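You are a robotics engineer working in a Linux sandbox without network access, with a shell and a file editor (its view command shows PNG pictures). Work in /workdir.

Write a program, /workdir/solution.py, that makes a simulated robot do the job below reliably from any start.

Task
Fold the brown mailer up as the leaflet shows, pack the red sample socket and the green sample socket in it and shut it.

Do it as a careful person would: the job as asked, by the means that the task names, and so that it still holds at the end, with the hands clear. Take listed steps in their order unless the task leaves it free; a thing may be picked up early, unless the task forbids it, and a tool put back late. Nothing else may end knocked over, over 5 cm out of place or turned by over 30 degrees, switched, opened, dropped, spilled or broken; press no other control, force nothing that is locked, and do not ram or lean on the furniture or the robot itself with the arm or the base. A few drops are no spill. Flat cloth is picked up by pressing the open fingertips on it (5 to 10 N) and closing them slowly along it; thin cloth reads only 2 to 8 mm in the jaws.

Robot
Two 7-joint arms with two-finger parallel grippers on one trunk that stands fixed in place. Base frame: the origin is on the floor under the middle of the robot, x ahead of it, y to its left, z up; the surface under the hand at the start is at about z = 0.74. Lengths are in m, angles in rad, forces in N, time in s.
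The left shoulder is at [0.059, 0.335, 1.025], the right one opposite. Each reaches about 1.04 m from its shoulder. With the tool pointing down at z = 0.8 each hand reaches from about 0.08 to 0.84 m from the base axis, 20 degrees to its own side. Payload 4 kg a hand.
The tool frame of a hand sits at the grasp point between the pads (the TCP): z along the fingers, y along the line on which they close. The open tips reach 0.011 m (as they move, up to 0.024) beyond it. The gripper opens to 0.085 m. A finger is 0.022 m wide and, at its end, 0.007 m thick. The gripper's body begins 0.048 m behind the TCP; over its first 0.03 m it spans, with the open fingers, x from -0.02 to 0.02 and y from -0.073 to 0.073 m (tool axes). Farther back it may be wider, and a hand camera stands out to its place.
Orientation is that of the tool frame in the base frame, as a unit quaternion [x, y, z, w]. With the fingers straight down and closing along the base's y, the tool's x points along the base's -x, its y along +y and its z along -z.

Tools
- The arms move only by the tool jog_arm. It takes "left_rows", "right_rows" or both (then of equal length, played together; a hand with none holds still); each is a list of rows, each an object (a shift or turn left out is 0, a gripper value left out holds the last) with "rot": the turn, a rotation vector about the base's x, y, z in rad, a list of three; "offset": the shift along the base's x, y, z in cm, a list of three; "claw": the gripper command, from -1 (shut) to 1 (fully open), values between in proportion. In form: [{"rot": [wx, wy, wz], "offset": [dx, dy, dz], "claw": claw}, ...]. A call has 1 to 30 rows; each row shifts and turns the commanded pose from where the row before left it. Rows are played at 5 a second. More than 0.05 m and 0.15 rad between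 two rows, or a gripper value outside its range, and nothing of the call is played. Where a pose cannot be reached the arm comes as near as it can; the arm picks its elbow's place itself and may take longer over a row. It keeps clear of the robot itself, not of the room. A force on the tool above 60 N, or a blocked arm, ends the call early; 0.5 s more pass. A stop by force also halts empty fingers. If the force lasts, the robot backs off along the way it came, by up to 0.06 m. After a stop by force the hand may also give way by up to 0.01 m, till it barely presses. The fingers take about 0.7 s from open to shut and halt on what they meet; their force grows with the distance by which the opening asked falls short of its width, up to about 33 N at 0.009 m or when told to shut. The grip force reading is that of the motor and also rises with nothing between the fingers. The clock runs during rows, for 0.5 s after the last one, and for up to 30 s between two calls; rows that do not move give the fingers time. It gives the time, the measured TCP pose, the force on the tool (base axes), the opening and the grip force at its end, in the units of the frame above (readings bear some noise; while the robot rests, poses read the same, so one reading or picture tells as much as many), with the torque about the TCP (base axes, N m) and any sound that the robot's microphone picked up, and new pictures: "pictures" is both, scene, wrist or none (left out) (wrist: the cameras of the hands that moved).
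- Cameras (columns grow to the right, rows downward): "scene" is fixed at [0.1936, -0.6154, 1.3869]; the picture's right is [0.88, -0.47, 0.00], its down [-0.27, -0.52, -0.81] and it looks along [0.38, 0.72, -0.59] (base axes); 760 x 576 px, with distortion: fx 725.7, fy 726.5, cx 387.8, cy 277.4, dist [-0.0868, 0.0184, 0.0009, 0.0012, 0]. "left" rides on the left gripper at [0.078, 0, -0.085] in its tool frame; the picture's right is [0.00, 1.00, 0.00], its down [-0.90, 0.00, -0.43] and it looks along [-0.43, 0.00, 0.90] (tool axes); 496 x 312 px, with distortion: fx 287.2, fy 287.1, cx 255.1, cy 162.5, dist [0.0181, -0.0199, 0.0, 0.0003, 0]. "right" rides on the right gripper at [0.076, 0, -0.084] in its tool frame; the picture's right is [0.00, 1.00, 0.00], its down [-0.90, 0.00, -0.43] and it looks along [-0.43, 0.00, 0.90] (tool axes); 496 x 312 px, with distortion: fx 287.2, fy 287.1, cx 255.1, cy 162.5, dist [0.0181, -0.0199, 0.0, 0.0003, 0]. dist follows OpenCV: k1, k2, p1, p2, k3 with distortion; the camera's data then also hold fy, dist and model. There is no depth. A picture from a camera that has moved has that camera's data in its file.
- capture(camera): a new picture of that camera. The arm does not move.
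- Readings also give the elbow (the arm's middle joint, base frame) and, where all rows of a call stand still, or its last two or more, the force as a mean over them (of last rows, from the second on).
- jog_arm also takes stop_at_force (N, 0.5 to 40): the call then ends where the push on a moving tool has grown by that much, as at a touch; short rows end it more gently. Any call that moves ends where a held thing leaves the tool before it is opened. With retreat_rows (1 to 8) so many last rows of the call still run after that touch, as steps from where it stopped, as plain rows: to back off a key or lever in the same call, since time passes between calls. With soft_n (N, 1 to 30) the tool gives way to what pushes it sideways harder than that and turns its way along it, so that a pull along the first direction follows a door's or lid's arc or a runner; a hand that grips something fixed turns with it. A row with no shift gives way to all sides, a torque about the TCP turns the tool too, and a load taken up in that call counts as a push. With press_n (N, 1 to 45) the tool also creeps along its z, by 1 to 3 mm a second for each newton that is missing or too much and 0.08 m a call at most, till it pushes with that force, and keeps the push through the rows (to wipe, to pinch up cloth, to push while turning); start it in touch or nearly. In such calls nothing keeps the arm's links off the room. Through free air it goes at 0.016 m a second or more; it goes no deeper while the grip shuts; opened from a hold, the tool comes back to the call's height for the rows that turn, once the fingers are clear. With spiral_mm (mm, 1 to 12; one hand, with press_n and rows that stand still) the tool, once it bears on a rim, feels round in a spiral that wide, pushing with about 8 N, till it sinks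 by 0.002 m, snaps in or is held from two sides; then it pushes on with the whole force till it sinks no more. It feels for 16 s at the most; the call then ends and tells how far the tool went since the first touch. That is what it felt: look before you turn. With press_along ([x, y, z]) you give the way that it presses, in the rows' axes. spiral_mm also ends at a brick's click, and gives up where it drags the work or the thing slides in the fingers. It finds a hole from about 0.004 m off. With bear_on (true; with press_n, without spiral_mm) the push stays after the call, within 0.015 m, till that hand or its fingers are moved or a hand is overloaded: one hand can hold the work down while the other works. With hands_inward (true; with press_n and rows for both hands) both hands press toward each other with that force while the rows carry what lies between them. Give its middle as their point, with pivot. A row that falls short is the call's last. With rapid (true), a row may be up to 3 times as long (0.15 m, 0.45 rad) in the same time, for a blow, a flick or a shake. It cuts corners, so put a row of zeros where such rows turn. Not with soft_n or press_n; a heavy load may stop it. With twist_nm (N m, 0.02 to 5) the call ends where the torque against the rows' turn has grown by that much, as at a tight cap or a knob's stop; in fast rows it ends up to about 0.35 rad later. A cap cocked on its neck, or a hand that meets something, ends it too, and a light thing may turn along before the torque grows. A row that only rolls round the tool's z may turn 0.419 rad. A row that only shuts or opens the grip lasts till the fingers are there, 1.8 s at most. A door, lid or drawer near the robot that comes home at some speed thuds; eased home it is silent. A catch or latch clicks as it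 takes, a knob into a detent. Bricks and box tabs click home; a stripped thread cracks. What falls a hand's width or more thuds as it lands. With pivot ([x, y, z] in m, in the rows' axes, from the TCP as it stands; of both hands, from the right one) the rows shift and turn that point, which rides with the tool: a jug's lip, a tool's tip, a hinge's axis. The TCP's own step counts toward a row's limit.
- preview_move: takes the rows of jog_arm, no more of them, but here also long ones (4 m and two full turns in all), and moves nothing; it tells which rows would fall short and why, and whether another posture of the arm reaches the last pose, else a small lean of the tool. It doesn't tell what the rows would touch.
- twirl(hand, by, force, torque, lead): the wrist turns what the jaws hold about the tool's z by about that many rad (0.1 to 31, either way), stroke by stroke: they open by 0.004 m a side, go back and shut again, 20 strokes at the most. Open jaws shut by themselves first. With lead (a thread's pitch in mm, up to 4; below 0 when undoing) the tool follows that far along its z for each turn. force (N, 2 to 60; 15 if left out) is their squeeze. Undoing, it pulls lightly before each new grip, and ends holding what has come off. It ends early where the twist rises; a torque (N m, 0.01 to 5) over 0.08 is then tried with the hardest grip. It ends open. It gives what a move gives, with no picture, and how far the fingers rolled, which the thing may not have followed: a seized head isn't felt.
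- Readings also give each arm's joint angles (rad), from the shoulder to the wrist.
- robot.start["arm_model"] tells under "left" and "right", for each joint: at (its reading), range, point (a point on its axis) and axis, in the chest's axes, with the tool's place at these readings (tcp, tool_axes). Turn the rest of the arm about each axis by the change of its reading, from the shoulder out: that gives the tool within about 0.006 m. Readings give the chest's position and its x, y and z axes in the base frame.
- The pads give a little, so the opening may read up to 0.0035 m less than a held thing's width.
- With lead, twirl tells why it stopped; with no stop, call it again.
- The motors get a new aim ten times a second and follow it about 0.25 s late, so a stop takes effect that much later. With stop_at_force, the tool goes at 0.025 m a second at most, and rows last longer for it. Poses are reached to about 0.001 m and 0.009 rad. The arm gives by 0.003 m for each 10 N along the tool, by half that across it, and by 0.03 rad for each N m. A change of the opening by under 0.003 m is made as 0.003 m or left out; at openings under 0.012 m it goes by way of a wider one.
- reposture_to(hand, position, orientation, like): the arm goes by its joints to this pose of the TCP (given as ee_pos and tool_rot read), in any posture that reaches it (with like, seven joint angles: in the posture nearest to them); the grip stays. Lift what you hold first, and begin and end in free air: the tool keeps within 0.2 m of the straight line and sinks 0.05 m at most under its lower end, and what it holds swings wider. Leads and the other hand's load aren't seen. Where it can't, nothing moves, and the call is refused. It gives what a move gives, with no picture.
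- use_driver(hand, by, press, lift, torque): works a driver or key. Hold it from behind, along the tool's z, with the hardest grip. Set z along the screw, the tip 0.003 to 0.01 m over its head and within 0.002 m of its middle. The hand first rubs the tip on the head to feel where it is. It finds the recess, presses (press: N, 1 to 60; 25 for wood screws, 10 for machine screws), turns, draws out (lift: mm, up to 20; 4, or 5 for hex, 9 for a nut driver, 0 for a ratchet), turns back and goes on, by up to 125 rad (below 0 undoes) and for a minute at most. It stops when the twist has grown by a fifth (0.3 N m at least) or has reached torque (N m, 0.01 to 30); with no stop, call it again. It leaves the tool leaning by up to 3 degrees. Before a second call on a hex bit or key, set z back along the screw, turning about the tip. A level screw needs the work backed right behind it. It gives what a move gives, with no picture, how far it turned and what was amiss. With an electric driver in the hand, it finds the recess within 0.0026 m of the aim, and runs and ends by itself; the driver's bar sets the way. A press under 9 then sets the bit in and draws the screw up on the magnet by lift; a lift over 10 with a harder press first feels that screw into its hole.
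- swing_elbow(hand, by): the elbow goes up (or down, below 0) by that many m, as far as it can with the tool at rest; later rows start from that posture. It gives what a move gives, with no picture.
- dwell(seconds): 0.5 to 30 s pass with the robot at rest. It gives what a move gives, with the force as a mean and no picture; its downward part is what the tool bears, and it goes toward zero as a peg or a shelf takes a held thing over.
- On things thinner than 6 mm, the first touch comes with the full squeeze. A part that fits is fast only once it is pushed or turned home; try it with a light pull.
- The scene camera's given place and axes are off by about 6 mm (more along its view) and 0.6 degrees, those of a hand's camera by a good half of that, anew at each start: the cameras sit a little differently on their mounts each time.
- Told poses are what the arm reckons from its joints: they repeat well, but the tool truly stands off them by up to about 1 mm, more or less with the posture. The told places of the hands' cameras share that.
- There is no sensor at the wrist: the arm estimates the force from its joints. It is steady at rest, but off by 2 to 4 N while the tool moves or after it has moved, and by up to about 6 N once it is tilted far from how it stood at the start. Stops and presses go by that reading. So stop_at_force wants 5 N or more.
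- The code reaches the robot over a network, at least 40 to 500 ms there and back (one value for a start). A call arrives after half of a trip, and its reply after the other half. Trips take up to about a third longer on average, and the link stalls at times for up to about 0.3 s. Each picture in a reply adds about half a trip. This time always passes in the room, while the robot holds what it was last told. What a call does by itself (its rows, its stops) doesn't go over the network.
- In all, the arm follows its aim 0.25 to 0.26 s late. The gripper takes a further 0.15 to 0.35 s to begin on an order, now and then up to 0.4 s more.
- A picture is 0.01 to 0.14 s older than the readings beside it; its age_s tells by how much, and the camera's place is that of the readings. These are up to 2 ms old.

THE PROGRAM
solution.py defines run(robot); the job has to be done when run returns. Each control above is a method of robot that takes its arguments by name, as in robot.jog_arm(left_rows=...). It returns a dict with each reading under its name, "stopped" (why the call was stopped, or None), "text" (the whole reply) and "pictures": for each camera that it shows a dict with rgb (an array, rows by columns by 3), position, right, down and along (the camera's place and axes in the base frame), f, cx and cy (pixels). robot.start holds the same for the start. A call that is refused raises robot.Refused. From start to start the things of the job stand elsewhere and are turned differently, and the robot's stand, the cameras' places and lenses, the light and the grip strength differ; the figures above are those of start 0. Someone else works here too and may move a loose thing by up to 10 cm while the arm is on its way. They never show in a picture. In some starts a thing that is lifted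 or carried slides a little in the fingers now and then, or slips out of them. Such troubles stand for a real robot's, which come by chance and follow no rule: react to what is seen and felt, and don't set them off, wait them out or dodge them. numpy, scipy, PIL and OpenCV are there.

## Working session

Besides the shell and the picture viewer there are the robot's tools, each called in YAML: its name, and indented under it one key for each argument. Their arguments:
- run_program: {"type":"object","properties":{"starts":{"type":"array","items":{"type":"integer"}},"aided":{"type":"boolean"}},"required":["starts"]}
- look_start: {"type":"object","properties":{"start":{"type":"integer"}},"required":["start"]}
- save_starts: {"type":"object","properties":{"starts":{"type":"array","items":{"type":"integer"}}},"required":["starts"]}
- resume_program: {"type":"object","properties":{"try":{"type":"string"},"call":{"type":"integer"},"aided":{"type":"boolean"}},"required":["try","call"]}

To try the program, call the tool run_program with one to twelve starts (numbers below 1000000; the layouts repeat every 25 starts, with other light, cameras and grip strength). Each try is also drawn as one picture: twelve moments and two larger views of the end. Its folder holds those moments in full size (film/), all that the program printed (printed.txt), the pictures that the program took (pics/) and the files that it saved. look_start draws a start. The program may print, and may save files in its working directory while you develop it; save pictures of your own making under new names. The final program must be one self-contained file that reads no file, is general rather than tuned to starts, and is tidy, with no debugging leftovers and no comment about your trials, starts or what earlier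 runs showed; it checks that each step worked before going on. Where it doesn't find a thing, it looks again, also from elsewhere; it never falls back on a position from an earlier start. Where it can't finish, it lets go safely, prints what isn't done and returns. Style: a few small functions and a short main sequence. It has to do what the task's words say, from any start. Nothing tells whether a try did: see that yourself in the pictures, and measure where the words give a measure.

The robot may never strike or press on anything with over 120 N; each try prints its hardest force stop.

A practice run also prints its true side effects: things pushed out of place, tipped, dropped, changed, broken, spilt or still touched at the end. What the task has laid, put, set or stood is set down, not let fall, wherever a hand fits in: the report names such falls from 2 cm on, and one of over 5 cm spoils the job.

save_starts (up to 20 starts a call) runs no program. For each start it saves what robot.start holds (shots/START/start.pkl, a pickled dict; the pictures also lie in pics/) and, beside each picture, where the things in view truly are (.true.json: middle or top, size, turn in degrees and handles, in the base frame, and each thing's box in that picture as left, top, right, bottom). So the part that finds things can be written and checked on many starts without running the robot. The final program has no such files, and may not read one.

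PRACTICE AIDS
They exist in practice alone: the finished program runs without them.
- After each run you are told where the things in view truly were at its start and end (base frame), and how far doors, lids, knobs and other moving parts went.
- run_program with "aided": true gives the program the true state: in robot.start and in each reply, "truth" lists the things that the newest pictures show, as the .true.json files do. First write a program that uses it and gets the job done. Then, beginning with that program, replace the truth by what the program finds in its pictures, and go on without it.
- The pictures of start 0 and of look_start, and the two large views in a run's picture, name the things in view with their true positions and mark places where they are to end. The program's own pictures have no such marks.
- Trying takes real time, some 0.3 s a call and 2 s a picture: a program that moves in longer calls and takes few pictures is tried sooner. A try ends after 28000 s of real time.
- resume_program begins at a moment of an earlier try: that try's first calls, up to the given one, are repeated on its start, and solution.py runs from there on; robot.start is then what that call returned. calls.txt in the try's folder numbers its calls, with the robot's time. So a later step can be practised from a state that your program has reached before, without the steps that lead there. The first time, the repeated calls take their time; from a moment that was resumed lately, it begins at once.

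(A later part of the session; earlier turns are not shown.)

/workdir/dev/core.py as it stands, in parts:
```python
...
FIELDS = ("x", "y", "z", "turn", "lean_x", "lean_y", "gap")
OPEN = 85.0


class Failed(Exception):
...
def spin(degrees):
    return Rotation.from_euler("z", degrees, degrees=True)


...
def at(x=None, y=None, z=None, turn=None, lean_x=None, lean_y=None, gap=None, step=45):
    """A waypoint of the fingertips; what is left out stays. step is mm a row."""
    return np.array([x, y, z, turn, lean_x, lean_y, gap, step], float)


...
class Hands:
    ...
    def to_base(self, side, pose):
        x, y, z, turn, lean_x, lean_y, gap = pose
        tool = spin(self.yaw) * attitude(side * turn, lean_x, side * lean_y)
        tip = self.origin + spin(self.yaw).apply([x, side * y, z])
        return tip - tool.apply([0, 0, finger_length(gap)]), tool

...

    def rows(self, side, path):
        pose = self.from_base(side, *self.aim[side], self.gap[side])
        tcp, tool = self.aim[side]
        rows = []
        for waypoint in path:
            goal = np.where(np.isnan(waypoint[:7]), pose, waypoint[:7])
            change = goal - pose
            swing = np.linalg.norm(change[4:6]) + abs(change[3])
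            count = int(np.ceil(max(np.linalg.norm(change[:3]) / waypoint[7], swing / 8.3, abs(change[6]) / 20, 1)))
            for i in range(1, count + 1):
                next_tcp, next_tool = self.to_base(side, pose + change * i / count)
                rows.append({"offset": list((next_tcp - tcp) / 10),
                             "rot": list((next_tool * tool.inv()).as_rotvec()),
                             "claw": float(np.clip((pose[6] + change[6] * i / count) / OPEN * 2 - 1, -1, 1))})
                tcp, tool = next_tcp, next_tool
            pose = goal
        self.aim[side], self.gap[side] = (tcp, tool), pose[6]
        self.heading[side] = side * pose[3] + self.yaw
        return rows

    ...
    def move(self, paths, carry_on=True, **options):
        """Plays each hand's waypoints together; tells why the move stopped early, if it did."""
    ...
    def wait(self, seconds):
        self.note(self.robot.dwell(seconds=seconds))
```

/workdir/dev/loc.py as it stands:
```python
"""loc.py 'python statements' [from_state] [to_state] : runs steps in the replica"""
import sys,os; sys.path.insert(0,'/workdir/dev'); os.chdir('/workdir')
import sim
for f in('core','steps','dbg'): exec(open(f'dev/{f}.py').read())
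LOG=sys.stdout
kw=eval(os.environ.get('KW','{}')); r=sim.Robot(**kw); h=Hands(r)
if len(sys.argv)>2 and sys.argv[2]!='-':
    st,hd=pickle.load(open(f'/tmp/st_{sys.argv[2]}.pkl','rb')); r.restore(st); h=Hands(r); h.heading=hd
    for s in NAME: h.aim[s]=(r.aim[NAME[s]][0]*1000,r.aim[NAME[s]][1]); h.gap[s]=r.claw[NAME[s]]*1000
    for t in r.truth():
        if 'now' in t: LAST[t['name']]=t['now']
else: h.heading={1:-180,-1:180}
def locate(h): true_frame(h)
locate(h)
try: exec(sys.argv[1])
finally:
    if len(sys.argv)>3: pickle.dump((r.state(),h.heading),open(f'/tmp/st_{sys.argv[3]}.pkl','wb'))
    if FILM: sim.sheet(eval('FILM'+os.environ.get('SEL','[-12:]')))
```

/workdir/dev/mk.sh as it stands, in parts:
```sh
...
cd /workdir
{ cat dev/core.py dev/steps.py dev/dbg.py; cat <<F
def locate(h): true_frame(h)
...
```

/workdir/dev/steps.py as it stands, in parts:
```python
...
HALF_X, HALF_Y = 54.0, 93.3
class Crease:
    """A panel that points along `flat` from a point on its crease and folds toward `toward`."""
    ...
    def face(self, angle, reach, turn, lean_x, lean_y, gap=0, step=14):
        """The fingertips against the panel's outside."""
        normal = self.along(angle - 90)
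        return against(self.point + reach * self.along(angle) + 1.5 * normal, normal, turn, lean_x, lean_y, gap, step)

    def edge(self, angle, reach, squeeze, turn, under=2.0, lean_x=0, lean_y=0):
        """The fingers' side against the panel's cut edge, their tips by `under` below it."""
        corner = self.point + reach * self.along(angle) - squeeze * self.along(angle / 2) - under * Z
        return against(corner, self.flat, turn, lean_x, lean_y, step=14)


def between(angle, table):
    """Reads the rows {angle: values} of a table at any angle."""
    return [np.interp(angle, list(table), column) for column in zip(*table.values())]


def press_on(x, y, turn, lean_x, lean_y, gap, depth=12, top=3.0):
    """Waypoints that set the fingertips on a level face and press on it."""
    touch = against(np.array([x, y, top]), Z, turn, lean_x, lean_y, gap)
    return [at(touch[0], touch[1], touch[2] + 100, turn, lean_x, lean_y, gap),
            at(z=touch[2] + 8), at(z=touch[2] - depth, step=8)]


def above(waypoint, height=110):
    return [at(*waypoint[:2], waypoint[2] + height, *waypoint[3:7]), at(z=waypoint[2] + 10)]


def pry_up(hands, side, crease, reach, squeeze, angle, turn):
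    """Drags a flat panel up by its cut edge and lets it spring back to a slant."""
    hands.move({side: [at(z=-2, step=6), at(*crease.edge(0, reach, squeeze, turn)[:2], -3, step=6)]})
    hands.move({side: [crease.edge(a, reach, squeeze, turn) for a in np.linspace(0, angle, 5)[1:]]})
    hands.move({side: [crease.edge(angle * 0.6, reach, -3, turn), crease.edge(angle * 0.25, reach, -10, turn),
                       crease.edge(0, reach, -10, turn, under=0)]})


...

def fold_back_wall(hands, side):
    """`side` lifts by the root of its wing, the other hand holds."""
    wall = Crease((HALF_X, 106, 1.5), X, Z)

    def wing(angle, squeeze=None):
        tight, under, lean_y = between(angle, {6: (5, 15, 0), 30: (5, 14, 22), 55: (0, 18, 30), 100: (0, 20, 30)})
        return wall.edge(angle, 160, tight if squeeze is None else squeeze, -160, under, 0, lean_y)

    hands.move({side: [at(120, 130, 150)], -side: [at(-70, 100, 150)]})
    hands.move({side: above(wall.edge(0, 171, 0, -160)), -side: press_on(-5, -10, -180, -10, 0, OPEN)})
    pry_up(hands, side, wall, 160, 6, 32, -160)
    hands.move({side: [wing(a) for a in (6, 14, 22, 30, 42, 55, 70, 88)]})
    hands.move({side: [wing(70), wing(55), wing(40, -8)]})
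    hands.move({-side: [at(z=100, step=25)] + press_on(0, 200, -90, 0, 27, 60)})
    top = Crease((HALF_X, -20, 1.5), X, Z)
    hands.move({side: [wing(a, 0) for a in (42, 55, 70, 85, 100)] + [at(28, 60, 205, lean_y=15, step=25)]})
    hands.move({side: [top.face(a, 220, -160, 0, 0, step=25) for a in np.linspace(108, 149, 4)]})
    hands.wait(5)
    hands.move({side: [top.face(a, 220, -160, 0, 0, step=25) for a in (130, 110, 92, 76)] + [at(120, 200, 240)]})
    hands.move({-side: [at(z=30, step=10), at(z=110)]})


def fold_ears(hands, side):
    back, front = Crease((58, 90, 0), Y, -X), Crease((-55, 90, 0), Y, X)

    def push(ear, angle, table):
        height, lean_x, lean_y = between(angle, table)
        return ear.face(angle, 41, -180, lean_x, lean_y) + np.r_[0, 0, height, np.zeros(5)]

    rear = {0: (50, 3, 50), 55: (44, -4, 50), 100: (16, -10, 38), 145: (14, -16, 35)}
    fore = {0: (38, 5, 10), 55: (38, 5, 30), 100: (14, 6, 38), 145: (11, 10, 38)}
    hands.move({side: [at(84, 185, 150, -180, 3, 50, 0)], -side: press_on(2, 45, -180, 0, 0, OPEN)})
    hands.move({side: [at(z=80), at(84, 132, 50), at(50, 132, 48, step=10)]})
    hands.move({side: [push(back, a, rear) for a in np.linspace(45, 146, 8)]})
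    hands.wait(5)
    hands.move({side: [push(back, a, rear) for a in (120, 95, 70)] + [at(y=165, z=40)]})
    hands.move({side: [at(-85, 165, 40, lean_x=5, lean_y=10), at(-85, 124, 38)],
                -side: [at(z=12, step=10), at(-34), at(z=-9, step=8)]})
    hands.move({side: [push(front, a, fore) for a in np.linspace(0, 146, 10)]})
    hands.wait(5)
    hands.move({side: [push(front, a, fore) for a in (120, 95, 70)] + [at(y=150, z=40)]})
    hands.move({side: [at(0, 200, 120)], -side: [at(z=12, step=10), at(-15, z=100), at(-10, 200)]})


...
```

```bash
cd /workdir && cat dev/sim.py
```

```text
"""Local replica: floating compliant grippers + creased mailer. Emulates the robot API (no pictures)."""
import numpy as np, mujoco, cv2
from scipy.spatial.transform import Rotation as Rot
Z=0.740
class Refused(Exception): pass
def prism(name,pts,t=1.5):
    return f'<mesh name="{name}" vertex="'+' '.join(f'{x/1e3} {y/1e3} {z/1e3}' for x,y in pts for z in(-t,t))+'"/>'
def rect(x0,x1,y0,y1): return [(x0,y0),(x1,y0),(x1,y1),(x0,y1)]
P={}  # name: parent, hinge point, axis, outline, hinge length
P['front wall']=('base',(-54,0),(0,1,0),rect(-123,-54,-90,90),180)
P['back wall']=('base',(54,0),(0,-1,0),rect(54,123,-90,90),180)
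P['lid']=('back wall',(123,0),(0,-1,0),rect(123,228,-82,82),164)
P['tuck flap']=('lid',(228,0),(0,-1,0),[(228,-77.5),(270,-77.5),(284,-71.6),(290,-57.5),(290,57.5),(284,71.6),(270,77.5),(228,77.5)],155)
for n,s in(('left',1),('right',-1)):
    for e,k in(('front',-1),('back',1)):
        P[f'{n} {e} ear']=(e+' wall',(k*90,s*90),(s,0,0),[(k*x,s*y) for x,y in[(57.5,90),(120.5,90),(119,114),(105,139.5),(57.5,139.5)]],63)
    P[n+' lid wing']=('lid',(175,s*82),(s,0,0),[(x,s*y) for x,y in[(126,82),(127,91),(137,114),(152,132),(170,142),(200,142),(221,83)]],95)
    P[n+' outer wall']=('base',(0,s*93.3),(s,0,0),rect(-55,55,s*93.3,s*162.3),108)
    P[n+' wall top']=(n+' outer wall',(0,s*162.3),(s,0,0),rect(-51,51,s*162.3,s*169.1),102)
    P[n+' inner wall']=(n+' wall top',(0,s*169.1),(s,0,0),rect(-49,49,s*169.1,s*236.5),98)
def hand(h,col):
    g=lambda n,t,size,pos,extra='':f'<geom name="{h}.{n}" class="hand" type="{t}" size="{size}" pos="{pos}" {extra}/>'
    x=f'<body name="{h}" gravcomp="1"><freejoint name="{h}"/><inertial pos="0 0 0" mass="1.5" diaginertia=".01 .01 .01"/><site name="{h}"/>'
    x+='<body gravcomp="1">'+g('palm','box','.0195 .035 .03','0 0 -.078')+g('cyl','cylinder','.0375 .03','0 0 -.125')+g('wrist','cylinder','.046 .1','0 0 -.25',f'rgba="{col}"')
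    x+=g('box','box','.011 .015 .0185','-.044 0 -.1015')+g('cam','box','.018 .018 .0165','.08 0 -.1015')+g('camarm','box','.02 .012 .006','.05 0 -.112')+g('kcam','box','.0225 .046 .011','.0575 0 -.149',f'rgba="{col}"')+'</body>'
    for k,q in(('a','1 0 0 0'),('b','0 0 0 1')):
        J=lambda n:f'<joint name="{h}{k}{n}" axis="1 0 0" armature=".002" damping=".02"/>'
        x+=f'<body quat="{q}"><body pos="0 .0132 -.0775" gravcomp="1">{J(0)}'+g(k+'link','box','.0195 .005 .031','0 .0185 .022','euler="-40 0 0"')
        x+=f'<body pos="0 .037 .044" gravcomp="1">{J(1)}'+g(k+'pad','box','.011 .0033 .01875','0 -.0044 .02577','friction="0.7" priority="1" rgba=".1 .1 .1 1"')+g(k+'plate','box','.011 .0032 .018','0 .002 .0205')+g(k+'knuckle','box','.014 .0135 .0075','0 .008 -.003')+'</body></body>'
        x+=f'<body pos="0 .0306 -.0835" gravcomp="1">{J(2)}'+g(k+'driver','box','.0195 .02 .006','0 .016 -.002')+f'<body pos="0 .0315 -.0036" gravcomp="1">{J(3)}'+g(k+'coupler','box','.0195 .006 .026','0 .003 .022','euler="-7 0 0"')+'</body></body></body>'
    x+=f'</body><body name="{h}T" mocap="true"><site name="{h}T"/></body>'
    eq=''.join(f'<joint joint1="{h}{k}{n}" joint2="{h}a0" polycoef="0 {c} 0 0 0" solref=".003 1" solimp=".99 .999 .001"/>' for k,n,c in[('a',1,-1),('a',2,1),('a',3,0),('b',0,1),('b',1,-1),('b',2,1),('b',3,0)])
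    act=''.join(f'<position site="{h}" refsite="{h}T" gear="{" ".join("1" if j==i else "0" for j in range(6))}" kp="{kp}"/>' for i,kp in enumerate((1700,1700,3000,33,33,33)))
    act+=f'<position joint="{h}a0" kp="40" forcerange="-3.6 3.6"/>'
    return x,eq,act
def q_of(w): return np.arctan2(37,44)-np.arcsin(np.clip((w*500+7.7-13.2)/57.49,-1,1))
def w_of(q): return (13.2+57.49*np.sin(np.arctan2(37,44)-q)-7.7)/500
class Robot:
    Refused=Refused
    def __init__(s,c=(0.39,0.028),yaw=0,socks=((137,225,20),(221,-252,-55)),mu=0.5,msock=0.12,stiff=1.0,angles=None):
        s.stiff=stiff
        mesh=prism('base',rect(-54,54,-93.3,93.3))
        def body(n,o):
            nonlocal mesh
            x=''
            for k,(par,p,ax,out,L) in P.items():
                if par!=n: continue
                mesh+=prism(k,[(a-p[0],b-p[1]) for a,b in out])
                x+=f'<body name="{k}" pos="{(p[0]-o[0])/1e3} {(p[1]-o[1])/1e3} 0"><joint name="{k}" axis="{ax[0]} {ax[1]} 0" range="-100 178" stiffness="1" damping=".004" armature="2e-5"/><geom name="{k}" class="card" mesh="{k}"/>{body(k,p)}</body>'
            return x
        b=body('base',(0,0)); hs=[hand('left','.9 .9 1 1'),hand('right','1 .9 .9 1')]
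        Rm=Rot.from_euler('z',yaw,degrees=True); sk=''
        for n,(x,y,a),col in zip(('red','green'),socks,('1 0 0 1','0 .6 0 1')):
            p=Rm.apply([x/1e3,y/1e3,0])+[c[0],c[1],Z+.0282+(0.003 if abs(x)<50 and abs(y)<80 else 0)]
            sk+=f'<body name="{n}" pos="{p[0]} {p[1]} {p[2]}" euler="0 0 {a+yaw}"><freejoint/><geom name="{n}" type="box" size=".025 .025 .028" rgba="{col}" mass="{msock}"/><geom name="{n}g" type="box" size=".007 .008 .008" pos=".032 0 -.01" mass=".001"/></body>'
        p=Rm.apply([0,0,0])+[c[0],c[1],Z+.0015]
        xml=f'''<mujoco><option timestep="0.001" integrator="implicitfast" cone="elliptic" impratio="10"/>
<default><geom friction="{mu}" solref=".004 1" solimp=".99 .998 .001"/><default class="card"><geom type="mesh" density="170" rgba=".75 .58 .38 1"/></default>
<default class="hand"><geom contype="2" conaffinity="1" mass=".02" rgba=".3 .3 .3 1"/></default></default><asset>{mesh}</asset>
<worldbody><geom name="table" type="plane" size="2 2 .1" pos="0 0 {Z}" rgba=".8 .8 .72 1"/>
<body name="base" pos="{p[0]} {p[1]} {p[2]}" euler="0 0 {yaw}"><freejoint/><geom name="base" class="card" mesh="base"/>{b}</body>{sk}{hs[0][0]}{hs[1][0]}</worldbody>
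<contact>{"".join(f'<exclude body1="{n} outer wall" body2="{n} inner wall"/>' for n in("left","right"))}
{"".join(f'<exclude body1="{n} {a}" body2="{b}"/>' for n in("left","right") for a,b in(("outer wall","front wall"),("outer wall","back wall"),("inner wall","base"),("lid wing","back wall")))}</contact>
<equality>{hs[0][1]}{hs[1][1]}</equality><actuator>{hs[0][2]}{hs[1][2]}</actuator></mujoco>'''
        s.m=m=mujoco.MjModel.from_xml_string(xml); s.d=d=mujoco.MjData(m)
        s.hq=np.array([m.joint(k).qposadr[0] for k in P]); s.hj=np.array([m.joint(k).id for k in P]); s.L=np.array([v[4] for v in P.values()])/180*stiff
        s.mx=np.full(len(P),13.0); s.rest=np.zeros(len(P)); s.lat={}
        s.cmd={}; s.claw={}; s.bear={}; s.ix={'left':0,'right':1}
        for h,y in(('left',.24),('right',-.2)):
            s.cmd[h]=[np.array([.45,y,1.05]),Rot.from_quat([0,1,0,0])]; s.claw[h]=.085
            a=m.joint(h).qposadr[0]; d.qpos[a:a+7]=[.45,y,1.05,0,0,1,0]; v=m.joint(h).dofadr[0]; m.dof_damping[v:v+3]=90; m.dof_damping[v+3:v+6]=1
        s.aim={h:list(s.cmd[h]) for h in s.cmd}; s.w={h:.085 for h in s.cmd}
        for k,(a,mx) in (angles or {}).items():
            i=list(P).index(k); d.qpos[s.hq[i]]=np.radians(a); s.mx[i]=mx; s.rest[i]=.59*mx
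        s.names=[m.geom(i).name for i in range(m.ngeom)]
        s.hg={h:[i for i,n in enumerate(s.names) if n.startswith(h+'.')] for h in s.cmd}
        s.other=[i for i,n in enumerate(s.names) if '.' not in n]
        s.near={}; s.hit={}; s.sound=''; s.film=[]; s.n=0
        for _ in range(20): s.tick()
        s.start=s.reply(None)
    def creases(s,dt):
        a=np.degrees(s.d.qpos[s.hq]); s.mx=np.maximum(s.mx,a)
        r0=.565*(s.mx-13); M=np.interp(s.mx,[13,25,90,140],[.33,.33,.24,.23])*s.L; rng=s.mx-r0
        s.rest=np.maximum(s.rest,a-rng)
        s.rest+=np.where(a>18,np.maximum(.59*a-s.rest,0)*dt/2.,0)*np.clip((a-13)/40,0,1)
        s.rest=np.minimum(s.rest,a+rng*1.0)
        s.m.jnt_stiffness[s.hj]=M/np.radians(rng); s.m.qpos_spring[s.hq]=np.radians(s.rest)
        K=list(P)
        for n in('left','right'):
            i=[K.index(n+k) for k in(' outer wall',' wall top',' inner wall')]
            if n not in s.lat:
                b=s.d.body('base'); w=s.d.body(n+' inner wall'); sg=1 if n=='left' else -1
                t=b.xmat.reshape(3,3).T@(w.xpos+w.xmat.reshape(3,3)@[0,sg*.0674,0]-b.xpos)
                if .0852<sg*t[1]<.092 and t[2]<.006 and a[i].sum()>200: s.lat[n]=1; s.sound+=' A click.'
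            if n in s.lat:
                s.m.jnt_stiffness[s.hj[i]]=8; s.m.qpos_spring[s.hq[i]]=np.pi/2
    def tick(s):
        for h,i in s.ix.items():
            s.d.mocap_pos[i]=s.aim[h][0]; s.d.mocap_quat[i]=s.aim[h][1].as_quat()[[3,0,1,2]]
            s.w[h]+=np.clip(s.claw[h]-s.w[h],-.0012,.0012); s.d.ctrl[7*i+6]=q_of(s.w[h])+(.03 if s.w[h]<1e-4 else 0) if s.w[h]>1e-4 else q_of(0)
        s.creases(.01); mujoco.mj_step(s.m,s.d,10); s.n+=1
        if s.n%10==0: s.clear()
    def clear(s):
        m,d=s.m,s.d; f=np.zeros(6)
        for i,c in enumerate(d.contact):
            a,b=s.names[c.geom1],s.names[c.geom2]
            if '.' in b: a,b=b,a
            if '.' in a:
                mujoco.mj_contactForce(m,d,i,f); k=(a,b); s.hit[k]=max(s.hit.get(k,0),f[0])
        X=d.geom_xpos; rb=m.geom_rbound
        for A,B,lim in((s.hg['left']+s.hg['right'],s.other,.008),(s.hg['left'],s.hg['right'],.03)):
            D=np.linalg.norm(X[A][:,None]-X[B][None],axis=2)-rb[A][:,None]-rb[B][None]
            if B is s.other: D[:,0]=X[A][:,2]-Z-rb[A]
            for i,j in zip(*np.nonzero(D<lim)):
                a,b=s.names[A[i]],s.names[B[j]]
                if B is s.other and a.endswith(('pad','plate')): continue
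                x=mujoco.mj_geomDistance(m,d,A[i],B[j],lim,None)
                if x<lim:
                    if x==0: continue
                    k=(a,b) if B is s.other else('left','right')
                    if B is not s.other and x<s.near.get(k,1): s.pair=a[5:]+'/'+b[6:]
                    s.near[k]=min(s.near.get(k,1),x)
    def pose(s,h):
        b=s.d.body(h); return b.xpos.copy(),Rot.from_quat(b.xquat[[1,2,3,0]])
    def force(s,h):
        v=s.m.joint(h).dofadr[0]; return s.d.qfrc_constraint[v:v+3].copy()
    def angle(s,k): return float(np.degrees(s.d.joint(k).qpos[0]))
    def truth(s):
        out=[]
        for k,n,off in(('base','brown mailer',-90),('red','red sample socket',-90),('green','green sample socket',-90)):
            p,R=s.pose(k); M=R.as_matrix()
            out.append(dict(name=n,centre=list(p),yaw=np.degrees(np.arctan2(M[1,0],M[0,0]))+off,tilt=round(np.degrees(np.arccos(np.clip(M[2,2],-1,1))))))
        return out+[dict(name='brown mailer '+k,now=s.angle(k)) for k in P]
    def reply(s,stopped):
        r=dict(stopped=stopped,text=(stopped or '')+s.sound,clock=round(s.d.time,1),truth=s.truth(),pictures={}); s.sound=''
        for h in s.cmd:
            p,R=s.pose(h); r[h+'_ee_pos']=list(p); r[h+'_tool_rot']=list(R.as_quat()); r[h+'_ft_force']=list(s.force(h)); r[h+'_opening']=w_of(s.d.joint(h+'a0').qpos[0])
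            r[h+'_joint angles']=[0,0,0,0,0,0,2.7]
            r[h+'_gripper_force']=abs(s.d.actuator_force[7*s.ix[h]+6])*9
        return r
    def dwell(s,seconds):
        for _ in range(int(seconds*100)): s.tick()
        return s.reply(None)
    def capture(s,camera): return dict(truth=s.truth(),pictures={})
    def jog_arm(s,left_rows=None,right_rows=None,pictures=None,stop_at_force=None,press_n=None,bear_on=False,press_along=None,**kw):
        rows={h:r for h,r in(('left',left_rows),('right',right_rows)) if r}; n=len(next(iter(rows.values()))); assert n<=30 and not kw
        f0={h:s.force(h) for h in rows}; stop=None
        for i in range(n):
            T=20; seg={}
            for h,r in rows.items():
                o=np.array(r[i].get('offset',[0,0,0]))/100; w=np.array(r[i].get('rot',[0,0,0.]))
                if np.linalg.norm(o)>.05 or np.linalg.norm(w)>.15: raise Refused(f'row {o} {w}')
                if 'claw' in r[i]:
                    c=(r[i]['claw']+1)/2*.085
                    if not o.any() and not w.any(): T=max(T,int(abs(c-s.claw[h])/.0012)+25)
                    s.claw[h]=c
                if stop_at_force: T=max(T,int(np.linalg.norm(o)/.00025))
                seg[h]=(o,w)
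            for t in range(T):
                for h,(o,w) in seg.items():
                    s.aim[h]=[s.aim[h][0]+o/T,Rot.from_rotvec(w/T)*s.aim[h][1] if w.any() else s.aim[h][1]]
                    if press_n:
                        u=np.array(press_along,float) if press_along else s.aim[h][1].apply([0,0,1]); s.aim[h][0]=s.aim[h][0]+u*np.clip((press_n+s.force(h)@u)*2e-5,-3e-4,3e-4)
                s.tick()
                for h,(o,w) in seg.items():
                    F=s.force(h)
                    if np.linalg.norm(F)>60: stop='force 60 N'
                    if stop_at_force and o.any() and -(F-f0[h])@o/np.linalg.norm(o)>stop_at_force: stop='touch'
                if stop: break
            if stop:
                for h in rows: s.aim[h]=list(s.pose(h))
                break
        for _ in range(55): s.tick()
        return s.reply(stop)
    def contacts(s):
        sh=lambda n:n.replace('left','L').replace('right','R').replace(' wall','').replace(' ','')
        t=' '.join(f'{sh(a)}>{sh(b)}:{f:.0f}N' for (a,b),f in s.hit.items() if f>.3 and not a.endswith('pad'))
        near={}
        for (a,b),x in s.near.items():
            if s.hit.get((a,b),0)<=.3:
                k=(a.replace('.a','.').replace('.b','.') if not a.endswith('box') else a,b); near[k]=min(near.get(k,1),x)
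        t+=' '+' '.join(f'{sh(a)}~{sh(b)}:{x*1e3:.0f}' for (a,b),x in near.items())
        if ('left','right') in s.near: t+=' '+s.pair
        s.hit={}; s.near={}
        return t.strip()
    def draw(s,az=200,el=30,dist=.75,look=(0.03,0,.07),W=400,H=320,f=700):
        c=s.pose('base')[0]+look; a,e=np.radians([az,el]); u=-np.array([np.cos(a)*np.cos(e),np.sin(a)*np.cos(e),np.sin(e)])
        r=np.cross(u,[0,0,1]); r/=np.linalg.norm(r); dn=np.cross(u,r)
        X,Y=np.meshgrid((np.arange(W)-W/2)/f,(np.arange(H)-H/2)/f); V=u+X[...,None]*r+Y[...,None]*dn; V/=np.linalg.norm(V,axis=2,keepdims=True)
        g=np.zeros(W*H,np.int32); D=np.zeros(W*H); N=np.zeros(W*H*3)
        mujoco.mj_multiRay(s.m,s.d,c-u*dist,V.ravel(),None,True,-1,g,D,N,W*H,10)
        sh=.55+.45*np.abs(N.reshape(-1,3)@np.array([.45,.25,.85])); im=(s.m.geom_rgba[g,:3]*sh[:,None]*255).reshape(H,W,3); g=g.reshape(H,W)
        im[1:][g[1:]!=g[:-1]]*=.5; im[:,1:][g[:,1:]!=g[:,:-1]]*=.5
        return np.clip(im[...,::-1],0,255).astype(np.uint8).copy()
    def state(s): return dict(q=s.d.qpos.copy(),mx=s.mx.copy(),rest=s.rest.copy(),lat=dict(s.lat),aim={h:list(v) for h,v in s.aim.items()},claw=dict(s.claw),w=dict(s.w))
    def restore(s,t):
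        s.d.qpos[:]=t['q']; s.mx=t['mx'].copy(); s.rest=t['rest'].copy(); s.lat=dict(t['lat']); s.aim={h:list(v) for h,v in t['aim'].items()}; s.claw=dict(t['claw']); s.w=dict(t['w'])
        for _ in range(5): s.tick()
        s.start=s.reply(None)
def sheet(ims,cols=4,f='v/a.png'):
    ims=list(ims)
    while len(ims)%cols: ims.append(ims[0]*0)
    cv2.imwrite(f,np.vstack([np.hstack(ims[i:i+cols]) for i in range(0,len(ims),cols)]))
```

View /workdir/start0/pics/000_scene.png

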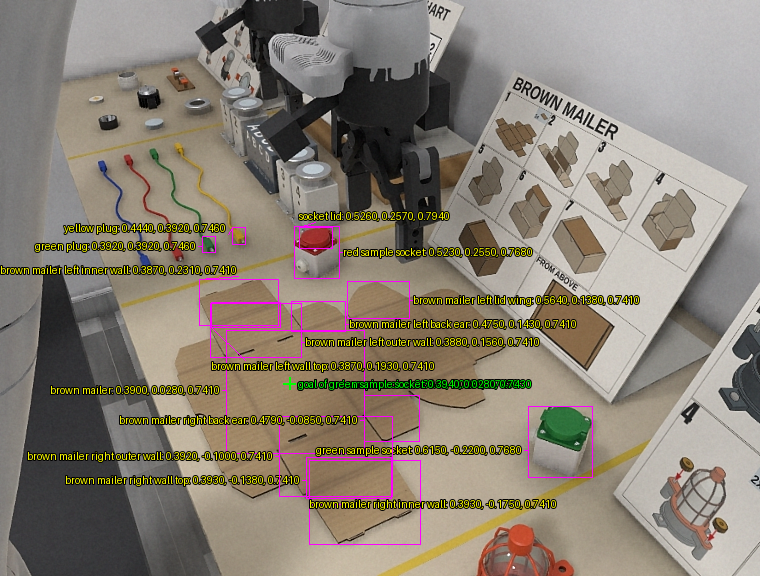

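```bash
cd /workdir && ls v runs runs/018_start0 && cat runs/018_start0/log.txt | cut -c1-220; cat dev/kin.py; cat dev/cam.py; cat dev/sheet.py
```

```text
runs:
003_start0
004_start0
005_start0
006_start0
007_start0
008_start0
009_start0
010_start0
011_start0
012_start0
013_start0
014_start0
015_start0
016_start0
017_start0
018_start0

runs/018_start0:
calls.txt
film
film.png
keep.pkl
log.txt
pics
printed.txt
solution.py

v:
a.png
all0.png
all1.png
b.png
leaf.png
s0.png
#2 fold_back_ t=31 l(120,128,150) F(-1,0,-0) r(-69,100,150) F(1,-1,1) M(0,0,2|0,0) front=79 
#3 fold_back_ t=38 l(242,96,10) F(1,0,-2) r(4,-11,5) F(-2,4,25) M(0,0,1|0,0) 
#4 pry_up t=40 l(228,96,0) F(8,-1,2) M(0,0,1|0,0) 
#5 pry_up t=42 l(185,96,101) F(0,-1,-0) M(0,0,1|1,0) back=5 
#6 pry_up t=44 l(235,96,45) F(-2,-1,0) M(0,0,1|1,0) 
#7 fold_back_ t=50 l(67,94,144) F(-0,-1,-1) M(0,0,1|1,0) 
#8 fold_back_ t=53 l(263,103,124) F(0,1,-2) M(0,0,1|1,0) 
#9 fold_back_ t=55 l(261,79,121) F(-1,1,-0) r(3,-10,36) F(0,-1,1) o85.3 M(0,0,6|1,5) left hand out of reach, approached as far as the arm can: row 2 (row 2: joint 4, 6 at its end (1 is at the shoulder); short by 0.026 m 
#10 fold_back_ t=60 l(-115,79,133) F(-0,-0,-0) M(0,0,6|1,5) 
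#11 wait t=65 M(0,0,6|1,5) 
#12 fold_back_ t=70 l(156,297,235) F(0,1,-1) M(0,0,6|1,5) 
#13 fold_back_ t=72 r(5,-11,143) F(-1,0,0) M(0,0,6|1,5) 
#15 fold_ears t=78 l(91,288,172) F(0,1,1) r(11,-167,26) F(-1,-0,3) M(0,1,1|0,0) 
#16 fold_ears t=80 l(57,235,70) F(0,0,1) M(0,1,1|0,0) 
#17 fold_ears t=82 l(28,163,28) F(-1,0,1) M(0,1,1|0,0) 
#18 wait t=88 M(0,1,1|0,0) 
#19 fold_ears t=90 l(38,268,52) F(-0,1,1) M(0,1,1|0,0) 
#20 fold_ears t=92 l(-61,265,41) F(0,-1,1) M(0,1,1|0,0) left hand out of reach, approached as far as the arm can: row 5 (row 5: joint 4 at its end (1 is at the shoulder); short by 0.015 m and 0.07 rad)
#21 fold_ears t=95 l(2,208,41) F(-0,0,1) M(0,1,1|0,0) 
#22 wait t=101 M(0,1,1|0,0) 
#23 fold_ears t=103 l(-5,296,66) F(1,-0,2) M(0,1,1|0,0) 
#24 fold_ears t=106 l(21,346,155) F(1,-1,2) r(-1,-12,136) F(-1,0,-0) M(0,0,7|0,5) 
#27 fold_ears t=109 r(99,-26,189) F(-2,-1,0) l(24,195,20) F(-1,2,4) M(2,-2,1|0,0) 
#28 fold_ears t=111 r(65,-79,87) F(-1,1,1) M(2,-3,2|0,0) 
#29 fold_ears t=114 r(36,-146,50) F(-3,6,5) M(1,-0,1|-1,0) front=56 
#30 wait t=119 M(1,-0,1|-1,0) 
#31 fold_ears t=122 r(46,-46,71) F(-1,0,-0) M(-7,-18,7|5,5) front=63 
#32 fold_ears t=123 r(21,-46,69) F(-1,0,-1) M(-10,-17,5|4,3) right hand out of reach, approached as far as the arm can: row 2 (row 2: joint 4, 7 at its end (1 is at the shoulder); short by 0.021 m and 0.105 rad)
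#33 fold_ears t=126 r(86,-102,66) F(-0,1,-0) M(-9,-17,6|4,5) 
#34 wait t=132 M(-9,-17,6|4,5) 
#35 fold_ears t=134 r(77,-14,92) F(1,-1,-0) M(-9,-17,6|4,5) 
#36 fold_ears t=136 r(104,36,182) F(-1,-1,1) l(12,348,128) F(1,-2,-0) M(-9,-17,6|4,5) 
#39 roll_side_ t=139 l(32,393,38) F(-1,-1,1) r(112,-116,52) F(-0,-0,-0) M(0,0,6|0,5) 
#40 pry_up t=141 l(33,380,26) F(-0,-0,1) M(0,0,6|0,5) 
#41 pry_up t=143 l(33,338,128) F(0,1,1) M(0,0,6|0,5) 
#42 pry_up t=145 l(33,388,75) F(-0,1,2) M(0,0,6|0,5) 
#43 roll_side_ t=150 l(32,244,163) F(-1,1,2) M(0,0,6|0,5) 
#44 roll_side_ t=151 l(32,217,155) F(-0,-0,1) M(0,0,6|0,5) 
#45 roll_side_ t=152 l(32,197,136) F(-1,-0,-0) M(0,0,6|0,5) 
#46 roll_side_ t=154 l(32,183,111) F(-1,0,1) M(0,0,6|0,5) 
#47 roll_side_ t=156 r(112,41,259) F(-0,-0,-1) M(0,0,6|0,5) 
#48 roll_side_ t=157 l(32,215,105) F(0,-1,0) M(0,0,6|0,5) 
#49 roll_side_ t=158 l(32,215,84) F(0,0,0) M(0,0,6|0,5) 
#50 roll_side_ t=160 l(32,215,60) F(-0,-1,1) M(0,0,6|0,5) 
#51 roll_side_ t=161 l(32,223,61) F(-1,-1,-0) M(0,0,6|0,5) 
#52 roll_side_ t=162 l(32,231,61) F(-1,-2,1) M(0,0,6|0,5) 
#53 roll_side_ t=163 l(32,231,61) F(-1,-2,0) M(0,0,6|0,5) 
#54 wait t=165 M(0,0,6|0,5) 
#55 roll_side_ t=167 l(31,231,129) F(1,-0,-1) M(0,0,6|0,5) 
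"""Arm kinematics from arm_model; margin of a tool pose over the elbow's circle."""
import numpy as np,pickle
from scipy.spatial.transform import Rotation as Rot
S=pickle.load(open('/workdir/shots/0/start.pkl','rb')); AM=S['arm_model']; CH=np.array(S['chest position'])
def rod(a,t):
    K=np.array([[0,-a[2],a[1]],[a[2],0,-a[0]],[-a[1],a[0],0]]); return np.eye(3)+np.sin(t)*K+(1-np.cos(t))*K@K
class Arm:
    def __init__(s,h):
        m=AM[h]; s.at=np.array(m['at']); s.rng=np.array(m['range']); s.pt=np.array(m['point'])+CH; s.ax=np.array(m['axis']); s.ax/=np.linalg.norm(s.ax,axis=1,keepdims=True)
        s.tcp=np.array(m['tcp'])+CH; s.T=np.array(m['tool_axes']).T
    def fk(s,q):
        R=np.eye(3); t=np.zeros(3); pts=[]; axs=[]
        for i in range(7):
            pts.append(R@s.pt[i]+t); axs.append(R@s.ax[i]); Q=rod(axs[-1],q[i]-s.at[i]); R=Q@R; t=Q@(t-pts[-1])+pts[-1]
        return R@s.tcp+t,R@s.T,np.array(pts),np.array(axs)
    def ik(s,p,R,q,n=40):
        q=q.copy(); mid=s.rng.mean(1); half=(s.rng[:,1]-s.rng[:,0])/2
        for _ in range(n):
            t,T,pts,axs=s.fk(q); e=np.r_[p-t,.3*Rot.from_matrix(R@T.T).as_rotvec()]
            J=np.r_[np.cross(axs,t-pts).T,.3*axs.T]; Ji=J.T@np.linalg.inv(J@J.T+1e-4*np.eye(6))
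            u=(q-mid)/half; g=-.15*u**9-.02*(q-s.at)*[1,1,1,0,0,0,0]
            q=np.clip(q+np.clip(Ji@e+(np.eye(7)-np.linalg.pinv(J)@J)@g,-.3,.3),*s.rng.T)
        return q,np.linalg.norm(e),pts
import numpy as np, cv2
def project(pic,P):
    P=np.asarray(P,float); d=P-pic['position']
    z=d@pic['along']; x=(d@pic['right'])/z; y=(d@pic['down'])/z
    k1,k2,p1,p2,k3=pic['dist']; r2=x*x+y*y; g=1+k1*r2+k2*r2*r2+k3*r2**3
    xd=x*g+2*p1*x*y+p2*(r2+2*x*x); yd=y*g+p1*(r2+2*y*y)+2*p2*x*y
    return np.stack([pic['f']*xd+pic['cx'],pic['fy']*yd+pic['cy']],-1)
def ortho(pic,c,a,xr,yr,res,z=0.743):
    xs=np.arange(xr[0],xr[1],res); ys=np.arange(yr[0],yr[1],res)
    X,Y=np.meshgrid(xs,ys,indexing='ij')
    P=np.stack([c[0]+np.cos(a)*X-np.sin(a)*Y,c[1]+np.sin(a)*X+np.cos(a)*Y,np.full_like(X,z)],-1)
    uv=project(pic,P).astype(np.float32)
    return cv2.remap(pic['rgb'],uv[...,0],uv[...,1],cv2.INTER_CUBIC)
import sys,glob,pickle,cv2,numpy as np
# sheet.py [run] cams cols scale [from:to]
run=sys.argv[1]; run=sorted(glob.glob('runs/*'))[int(run)] if run.startswith('-') else glob.glob(f'runs/{int(run):03d}_*')[0]
cams=sys.argv[2].split(','); cols=int(sys.argv[3]); sc=float(sys.argv[4])
fs=[f for f in sorted(glob.glob(run+'/pics/*.png')) if any(f.endswith('_'+c+'.png') for c in cams) and '/000_' not in f]
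if len(sys.argv)>5: fs=eval('fs['+sys.argv[5]+']') if ':' in sys.argv[5] else [fs[int(i)] for i in sys.argv[5].split(',')]
ims=[]
for f in fs:
    im=cv2.imread(f); H=int(312*sc); W=int(496*sc)
    k=min(H/im.shape[0],W/im.shape[1]); im=cv2.resize(im,None,fx=k,fy=k,interpolation=cv2.INTER_AREA if k<1 else cv2.INTER_CUBIC)
    o=np.zeros((H,W,3),np.uint8); o[:im.shape[0],:im.shape[1]]=im[:H,:W]
    cv2.putText(o,f.split('/')[-1][:-4],(4,16),0,0.5,(0,0,255),2); ims.append(o)
while len(ims)%cols: ims.append(ims[0]*0)
cv2.imwrite('v/a.png',np.vstack([np.hstack(ims[i:i+cols]) for i in range(0,len(ims),cols)]))
print(run,len(fs))
```

```bash
cd /workdir
python3 - <<'E'
import re
s=open('dev/core.py').read()
s=s.replace('''OPEN = 85.0
''','''OPEN = 85.0
SHOULDER = np.array([59.0, 335.0, 1025.0])
''')
s=s.replace('''    def rows(self, side, path):''','''    def within_reach(self, side, pose):
        """Leans the hand as far as it takes to keep the wrist at a distance that the arm can span."""
        pose = pose.copy()
        for _ in range(40):
            tcp, tool = self.to_base(side, pose)
            arm = tcp - tool.apply([0, 0, 310]) - SHOULDER * [1, side, 1]
            span = np.linalg.norm(arm)
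            if 265 < span < 715:
                break
            outward = spin(-self.yaw).apply(arm)[:2] * [1, side] / np.linalg.norm(arm[:2])
            pose[4:6] += outward * np.sign(500 - span)
        return pose

    def rows(self, side, path):''')
s=s.replace("goal = np.where(np.isnan(waypoint[:7]), pose, waypoint[:7])","goal = self.within_reach(side, np.where(np.isnan(waypoint[:7]), pose, waypoint[:7]))")
open('dev/core.py','w').write(s)
s=open('dev/steps.py').read()
a=s.index('def fold_back_wall'); b=s.index('def fold_ears')
s=s[:a]+'''def fold_back_wall(hands, side):
    """`side` lifts by the root of its wing, the other hand holds."""
    wall = Crease((HALF_X, 106, 1.5), X, Z)

    def wing(angle, squeeze=None):
        tight, under, lean_y = between(angle, {6: (5, 15, 0), 30: (5, 14, 22), 55: (0, 18, 30), 100: (0, 20, 30)})
        return wall.edge(angle, 160, tight if squeeze is None else squeeze, -160, under, 0, lean_y)

    hands.move({side: [at(120, 130, 150)], -side: [at(-70, 100, 150)]})
    hands.move({side: above(wall.edge(0, 171, 0, -160)), -side: press_on(-10, -10, -180, -10, 0, OPEN)})
    pry_up(hands, side, wall, 160, 6, 32, -160)
    hands.move({side: [wing(a) for a in (6, 14, 22, 30, 42, 55, 70, 85, 98)]})
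    hands.wait(2)
    hands.move({side: [wing(70), wing(55), wing(40, -8)]})
    top = Crease((HALF_X, 10, 1.5), X, Z)
    hands.move({side: [at(225, 130, 200), at(255, 10, 200, lean_y=10)],
                -side: [at(z=30, step=10), at(-20, z=100), at(0, 200)] + press_on(0, 200, -90, 0, 27, 60)})
    hands.move({side: [top.edge(a, 236, 0, -160, 20, 0, 10) for a in (42, 55, 70, 90)]
                + [top.face(a, 218, -160, 0, 10, step=25) for a in np.linspace(105, 149, 4)]})
    hands.wait(5)
    hands.move({side: [top.face(a, 218, -160, 0, 10, step=25) for a in (130, 110, 92, 72)] + [at(130, 200, 240)]})
    hands.move({-side: [at(z=30, step=10), at(z=110)]})


'''+s[b:]
open('dev/steps.py','w').write(s)
E
python3 dev/loc.py "fold_back_wall(h,1)" front back | cut -c1-220
```

```text
#1 back_wal t=2 l(120,130,150) F(0,0,0) r(-70,100,150) F(0,-0,0) M(-0,0,1|-0,0)  
#2 back_wal t=8 l(238,104,9) F(0,0,0) r(-4,-10,5) F(-2,-0,35) o87.0 M(0,-0,1|-0,0)  
#3 p t=9 l(225,104,0) F(8,0,9) M(0,-0,1|0,0)  
#4 p t=11 l(202,104,83) F(8,1,3) M(-0,-0,1|0,0) back=25 Lwing=4 lid=11  
#5 p t=13 l(237,104,2) F(0,0,0) M(-0,-0,1|0,0) back=6 Lwing=-0 lid=-1  
#6 back_wal t=18 l(45,104,141) F(2,-1,0) M(-0,0,1|0,0) back=96 Lwing=4 lid=5  L.aplate>Llidwing:6N R.box~lid:1 R.wrist~tuckflap:7
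#7 wait t=21 M(-0,0,1|0,0)  L.aplate>Llidwing:2N R.wrist~tuckflap:7 R.box~lid:1
#8 back_wal t=24 l(197,104,93) F(0,0,0) M(-0,0,1|0,0) back=51 Lwing=-0 lid=-0  L.aplate>Llidwing:2N R.wrist~tuckflap:8 R.box~lid:2
#10 back_wal t=31 l(255,10,200) F(0,0,0) r(0,189,8) F(-1,4,32) M(0,0,2|0,0)  
#12 back_wal t=39 l(-119,8,116) F(0,-1,2) M(-2,2,1|1,0) back=137 Lbe=-2 lid=15 Rbe=-2 flap=4  L.aplate>tuckflap:1N L.coupler~tuckflap:5 L.link~tuckflap:8 L.knuckle~tuckflap:4 R.cam~Rlidwing:7
#13 wait t=44 M(-4,2,1|1,0)  
#14 back_wal t=48 l(130,200,240) F(0,0,0) M(-4,3,2|1,0) back=79 Lbe=-0 lid=1 Rbe=-0 flap=-0  L.aplate>tuckflap:0N
#15 back_wal t=50 r(-0,190,110) F(0,-0,0) M(-4,2,1|1,0)  
```

```bash
cd /workdir && sed -i 's/(6, 14, 22, 30, 42, 55, 70, 85, 98)/(6, 14, 22, 30, 42, 55, 70, 83, 95)/' dev/steps.py && python3 dev/loc.py "fold_ears(h,1); locate(h); fold_ears(h,-1)" back e2 | cut -c1-260; python3 dev/loc.py "roll_side_wall(h,1)" e2 s1 | cut -c1-260
```

```text
#1 ears t=5 l(84,185,150) F(0,0,0) r(2,45,3) F(-0,0,35) M(-0,-0,1|0,0)  
#2 ears t=7 l(52,132,48) F(3,-0,0) M(-0,-0,1|0,0) back=87 Lbe=24  R.box>lid:1N
#3 ears t=10 l(22,63,9) F(-3,5,6) M(-0,-0,1|0,0) back=79 Lbe=145  R.box>lid:1N L.bplate>Lbackear:4N L.coupler~Llidwing:6 L.driver~Llidwing:8
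#4 wait t=15 M(0,-0,1|-0,0)  L~R:30 bknuckle/acoupler
#5 ears t=17 l(31,165,40) F(0,0,0) M(0,-0,1|-0,0) Lbe=85  L.bplate>Lbackear:0N
#6 ears t=19 l(-85,124,38) F(0,0,0) r(-34,45,3) F(0,-0,35) M(0,-0,1|-0,0)  R.link~front:6 R.coupler~front:7 R.coupler~Rfrontear:7 R.link~Rfrontear:6
#7 ears t=22 l(-18,64,8) F(4,7,9) M(0,-0,1|-0,0) Lfe=141  L.bplate>Lfrontear:4N R.alink>front:5N L.bcoupler>Lbackear:6N R.coupler~front:0 R.link~Rfrontear:-0 R.coupler~Rfrontear:0 R.link~front:-0 R.knuckle~front:5 R.palm~front:0 R.knuckle~Rfrontear:5 L.knuckle
#8 wait t=27 M(-0,-1,1|0,0)  L.palm~Lbackear:7 L.link~Lbackear:3 R.palm~front:7 R.link~front:5 R.coupler~front:6 R.link~Rfrontear:5 R.coupler~Rfrontear:6
#9 ears t=29 l(-28,150,40) F(0,0,0) M(-0,-1,1|0,0) Lfe=83  L.alink>Lbackear:3N L.bplate>Lfrontear:1N L.blink>Lbackear:1N L.palm~Lbackear:8 R.link~front:5 R.coupler~front:6 R.coupler~Rfrontear:6 L.knuckle~Lbackear:5 R.link~Rfrontear:5 R.palm~front:8 L.coupler~L
#10 ears t=32 l(-0,200,120) F(0,0,0) r(-10,200,100) F(0,-0,0) M(-0,-1,1|0,0)  R.link~front:5 R.coupler~front:7 R.link~Rfrontear:6 R.coupler~Rfrontear:7
#11 ears t=35 r(84,185,150) F(0,-0,0) l(1,50,9) F(-2,7,49) o89.6 M(5,-1,1|-1,0) back=93 front=74 Lbe=67 Lfe=63 lid=-1  L.aplate>Lfrontear:37N L.aknuckle>Lfrontear:10N L.acoupler>Lfrontear:43N L.aknuckle>Lbackear:35N L.box>lid:1N L.alink>Lbackear:7N L.link~Lfro
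#12 ears t=37 r(52,132,48) F(3,1,-2) M(5,-2,1|-1,0) Lbe=65 Rbe=22  L.aplate>Lfrontear:34N L.aknuckle>Lfrontear:8N L.acoupler>Lfrontear:38N L.box>lid:1N L.aknuckle>Lbackear:41N L.wrist~tuckflap:8 L.link~Lfrontear:2 L.link~Lbackear:0 R.coupler~Rlidwing:6
#13 ears t=39 r(22,62,9) F(-4,3,5) M(10,0,1|2,0) back=80 Lbe=70 Lfe=67 lid=1 Rbe=132 Rwing=14  L.aplate>Lfrontear:32N L.aknuckle>Lfrontear:6N L.acoupler>Lfrontear:34N L.box>lid:1N L.aknuckle>Lbackear:45N R.acoupler>Rlidwing:22N R.aplate>Rbackear:12N L.alink>Lb
#14 wait t=44 M(10,-0,1|2,0) back=74 Lbe=78  L.aknuckle>Lfrontear:2N L.alink>Lbackear:3N L.alink>Lfrontear:0N L.knuckle~Lbackear:3 L.coupler~Lfrontear:2 L.coupler~Lbackear:3
#15 ears t=47 r(31,165,40) F(0,-0,0) M(10,-0,1|2,0) Lbe=87 Rbe=78  L.aknuckle>Lfrontear:2N L.alink>Lbackear:1N L.alink>Lfrontear:0N R.bplate>Rbackear:2N L.knuckle~Lbackear:5 L.coupler~Lfrontear:2
#16 ears t=49 r(-85,124,38) F(0,-0,0) l(-34,45,3) F(0,0,36) M(-12,4,1|11,0) Lbe=84 Lfe=70  L.aknuckle>Lfrontear:2N L.alink>Lbackear:5N L.alink>Lfrontear:0N L.aplate>Lbackear:4N L.knuckle~Lbackear:4 L.coupler~Lfrontear:0 L.coupler~Lbackear:5
#17 ears t=52 r(-18,64,8) F(5,8,12) M(-12,5,1|11,0) Rfe=139  L.aknuckle>Lfrontear:4N L.alink>Lbackear:6N R.aplate>Rfrontear:4N L.acoupler>Lfrontear:6N L.alink>Lfrontear:0N L.knuckle~Lbackear:4 L.coupler~Lbackear:6 R.knuckle~Rfrontear:5 R.link~Rbackear:7
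#18 wait t=57 M(-12,5,1|11,0)  L.alink>Lfrontear:0N L.alink>Lbackear:4N L.knuckle~Lfrontear:0 L.knuckle~Lbackear:4 L.coupler~Lfrontear:2 L.coupler~Lbackear:6
#19 ears t=59 r(-28,150,40) F(0,-0,0) M(-12,5,1|11,0) Rfe=82  L.alink>Lfrontear:0N L.alink>Lbackear:6N L.aknuckle>Lfrontear:2N R.aplate>Rfrontear:1N L.knuckle~Lbackear:4 L.coupler~Lfrontear:1 L.coupler~Lbackear:6 R.link~Rbackear:6 R.knuckle~Rfrontear:6
#20 ears t=61 r(-0,200,120) F(0,-0,0) l(-10,200,100) F(0,0,0) M(-12,6,1|11,0) back=79 front=81 Lfe=83  L.aknuckle>Lfrontear:2N L.alink>Lbackear:2N L.aplate>Lbackear:1N L.link~Lfrontear:-0 L.knuckle~Lbackear:3 L.coupler~Lfrontear:1 L.coupler~Lbackear:6
#1 side_wal t=3 l(-0,252,10) F(0,0,0) r(-4,44,5) F(0,5,33) M(0,-0,1|-0,0) back=76 Rbe=75 Rfe=50  R.bcoupler>Rfrontear:5N R.bcoupler>Rbackear:3N R.driver~Rfrontear:3 R.palm~Rbackear:3
#2 p t=4 l(-0,243,0) F(-0,6,9) M(0,-0,1|-0,0)  R.bcoupler>Rfrontear:2N R.bcoupler>Rbackear:1N R.palm~Rbackear:3 R.driver~Rfrontear:3
#3 p t=7 l(0,197,99) F(0,0,0) M(0,-0,1|-0,0)  R.bcoupler>Rfrontear:2N R.bcoupler>Rbackear:1N R.palm~Rbackear:3 R.driver~Rfrontear:3
#4 p t=9 l(-0,253,2) F(0,0,0) M(0,-0,1|-0,0)  R.bcoupler>Rfrontear:2N R.bcoupler>Rbackear:1N R.palm~Rbackear:3 R.driver~Rfrontear:3
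#5 side_wal t=14 l(-0,100,128) F(0,0,0) M(0,0,1|-0,0)  R.bcoupler>Rfrontear:2N R.bcoupler>Rbackear:1N R.palm~Rbackear:3 R.driver~Rfrontear:3
#6 side_wal t=15 l(-0,75,122) F(0,0,0) M(0,0,1|-0,0)  R.bcoupler>Rfrontear:1N R.bcoupler>Rbackear:1N R.palm~Rbackear:3 R.driver~Rfrontear:3
#7 side_wal t=16 l(-0,55,105) F(0,0,0) M(0,0,1|-0,0)  R.bcoupler>Rfrontear:1N R.bcoupler>Rbackear:1N R.palm~Rbackear:3 R.driver~Rfrontear:3
#8 side_wal t=17 l(-0,42,80) F(0,0,0) M(0,0,1|-0,0)  R.bcoupler>Rfrontear:1N R.bcoupler>Rbackear:1N R.palm~Rbackear:3 R.driver~Rfrontear:3
#9 side_wal t=20 r(-4,200,200) F(0,-0,0) M(-2,-10,1|0,0) back=79 Rbe=78 Rfe=82  R.bcoupler>Rfrontear:1N R.bcoupler>Rbackear:1N R.palm~Rbackear:3 R.driver~Rfrontear:3 R.knuckle~Rfrontear:5
#10 side_wal t=21 l(0,72,76) F(0,0,0) M(-2,-10,1|0,0)  
#11 side_wal t=22 l(-0,72,55) F(0,0,0) M(-2,-10,1|0,0)  
#12 side_wal t=23 l(0,72,32) F(0,0,0) M(-2,-10,1|0,0)  
#13 side_wal t=24 l(-0,82,32) F(0,0,0) M(-2,-10,1|0,0)  
#14 side_wal t=25 l(0,90,32) F(0,0,0) M(-2,-10,1|0,0)  
#15 side_wal t=26 l(-0,90,32) F(-0,-0,0) M(-2,-9,1|0,0) Lbe=79  
#16 wait t=27 M(-2,-9,1|0,0)  
#17 side_wal t=28 l(0,90,100) F(0,0,0) M(-2,-9,1|0,0) Lbe=85  
```

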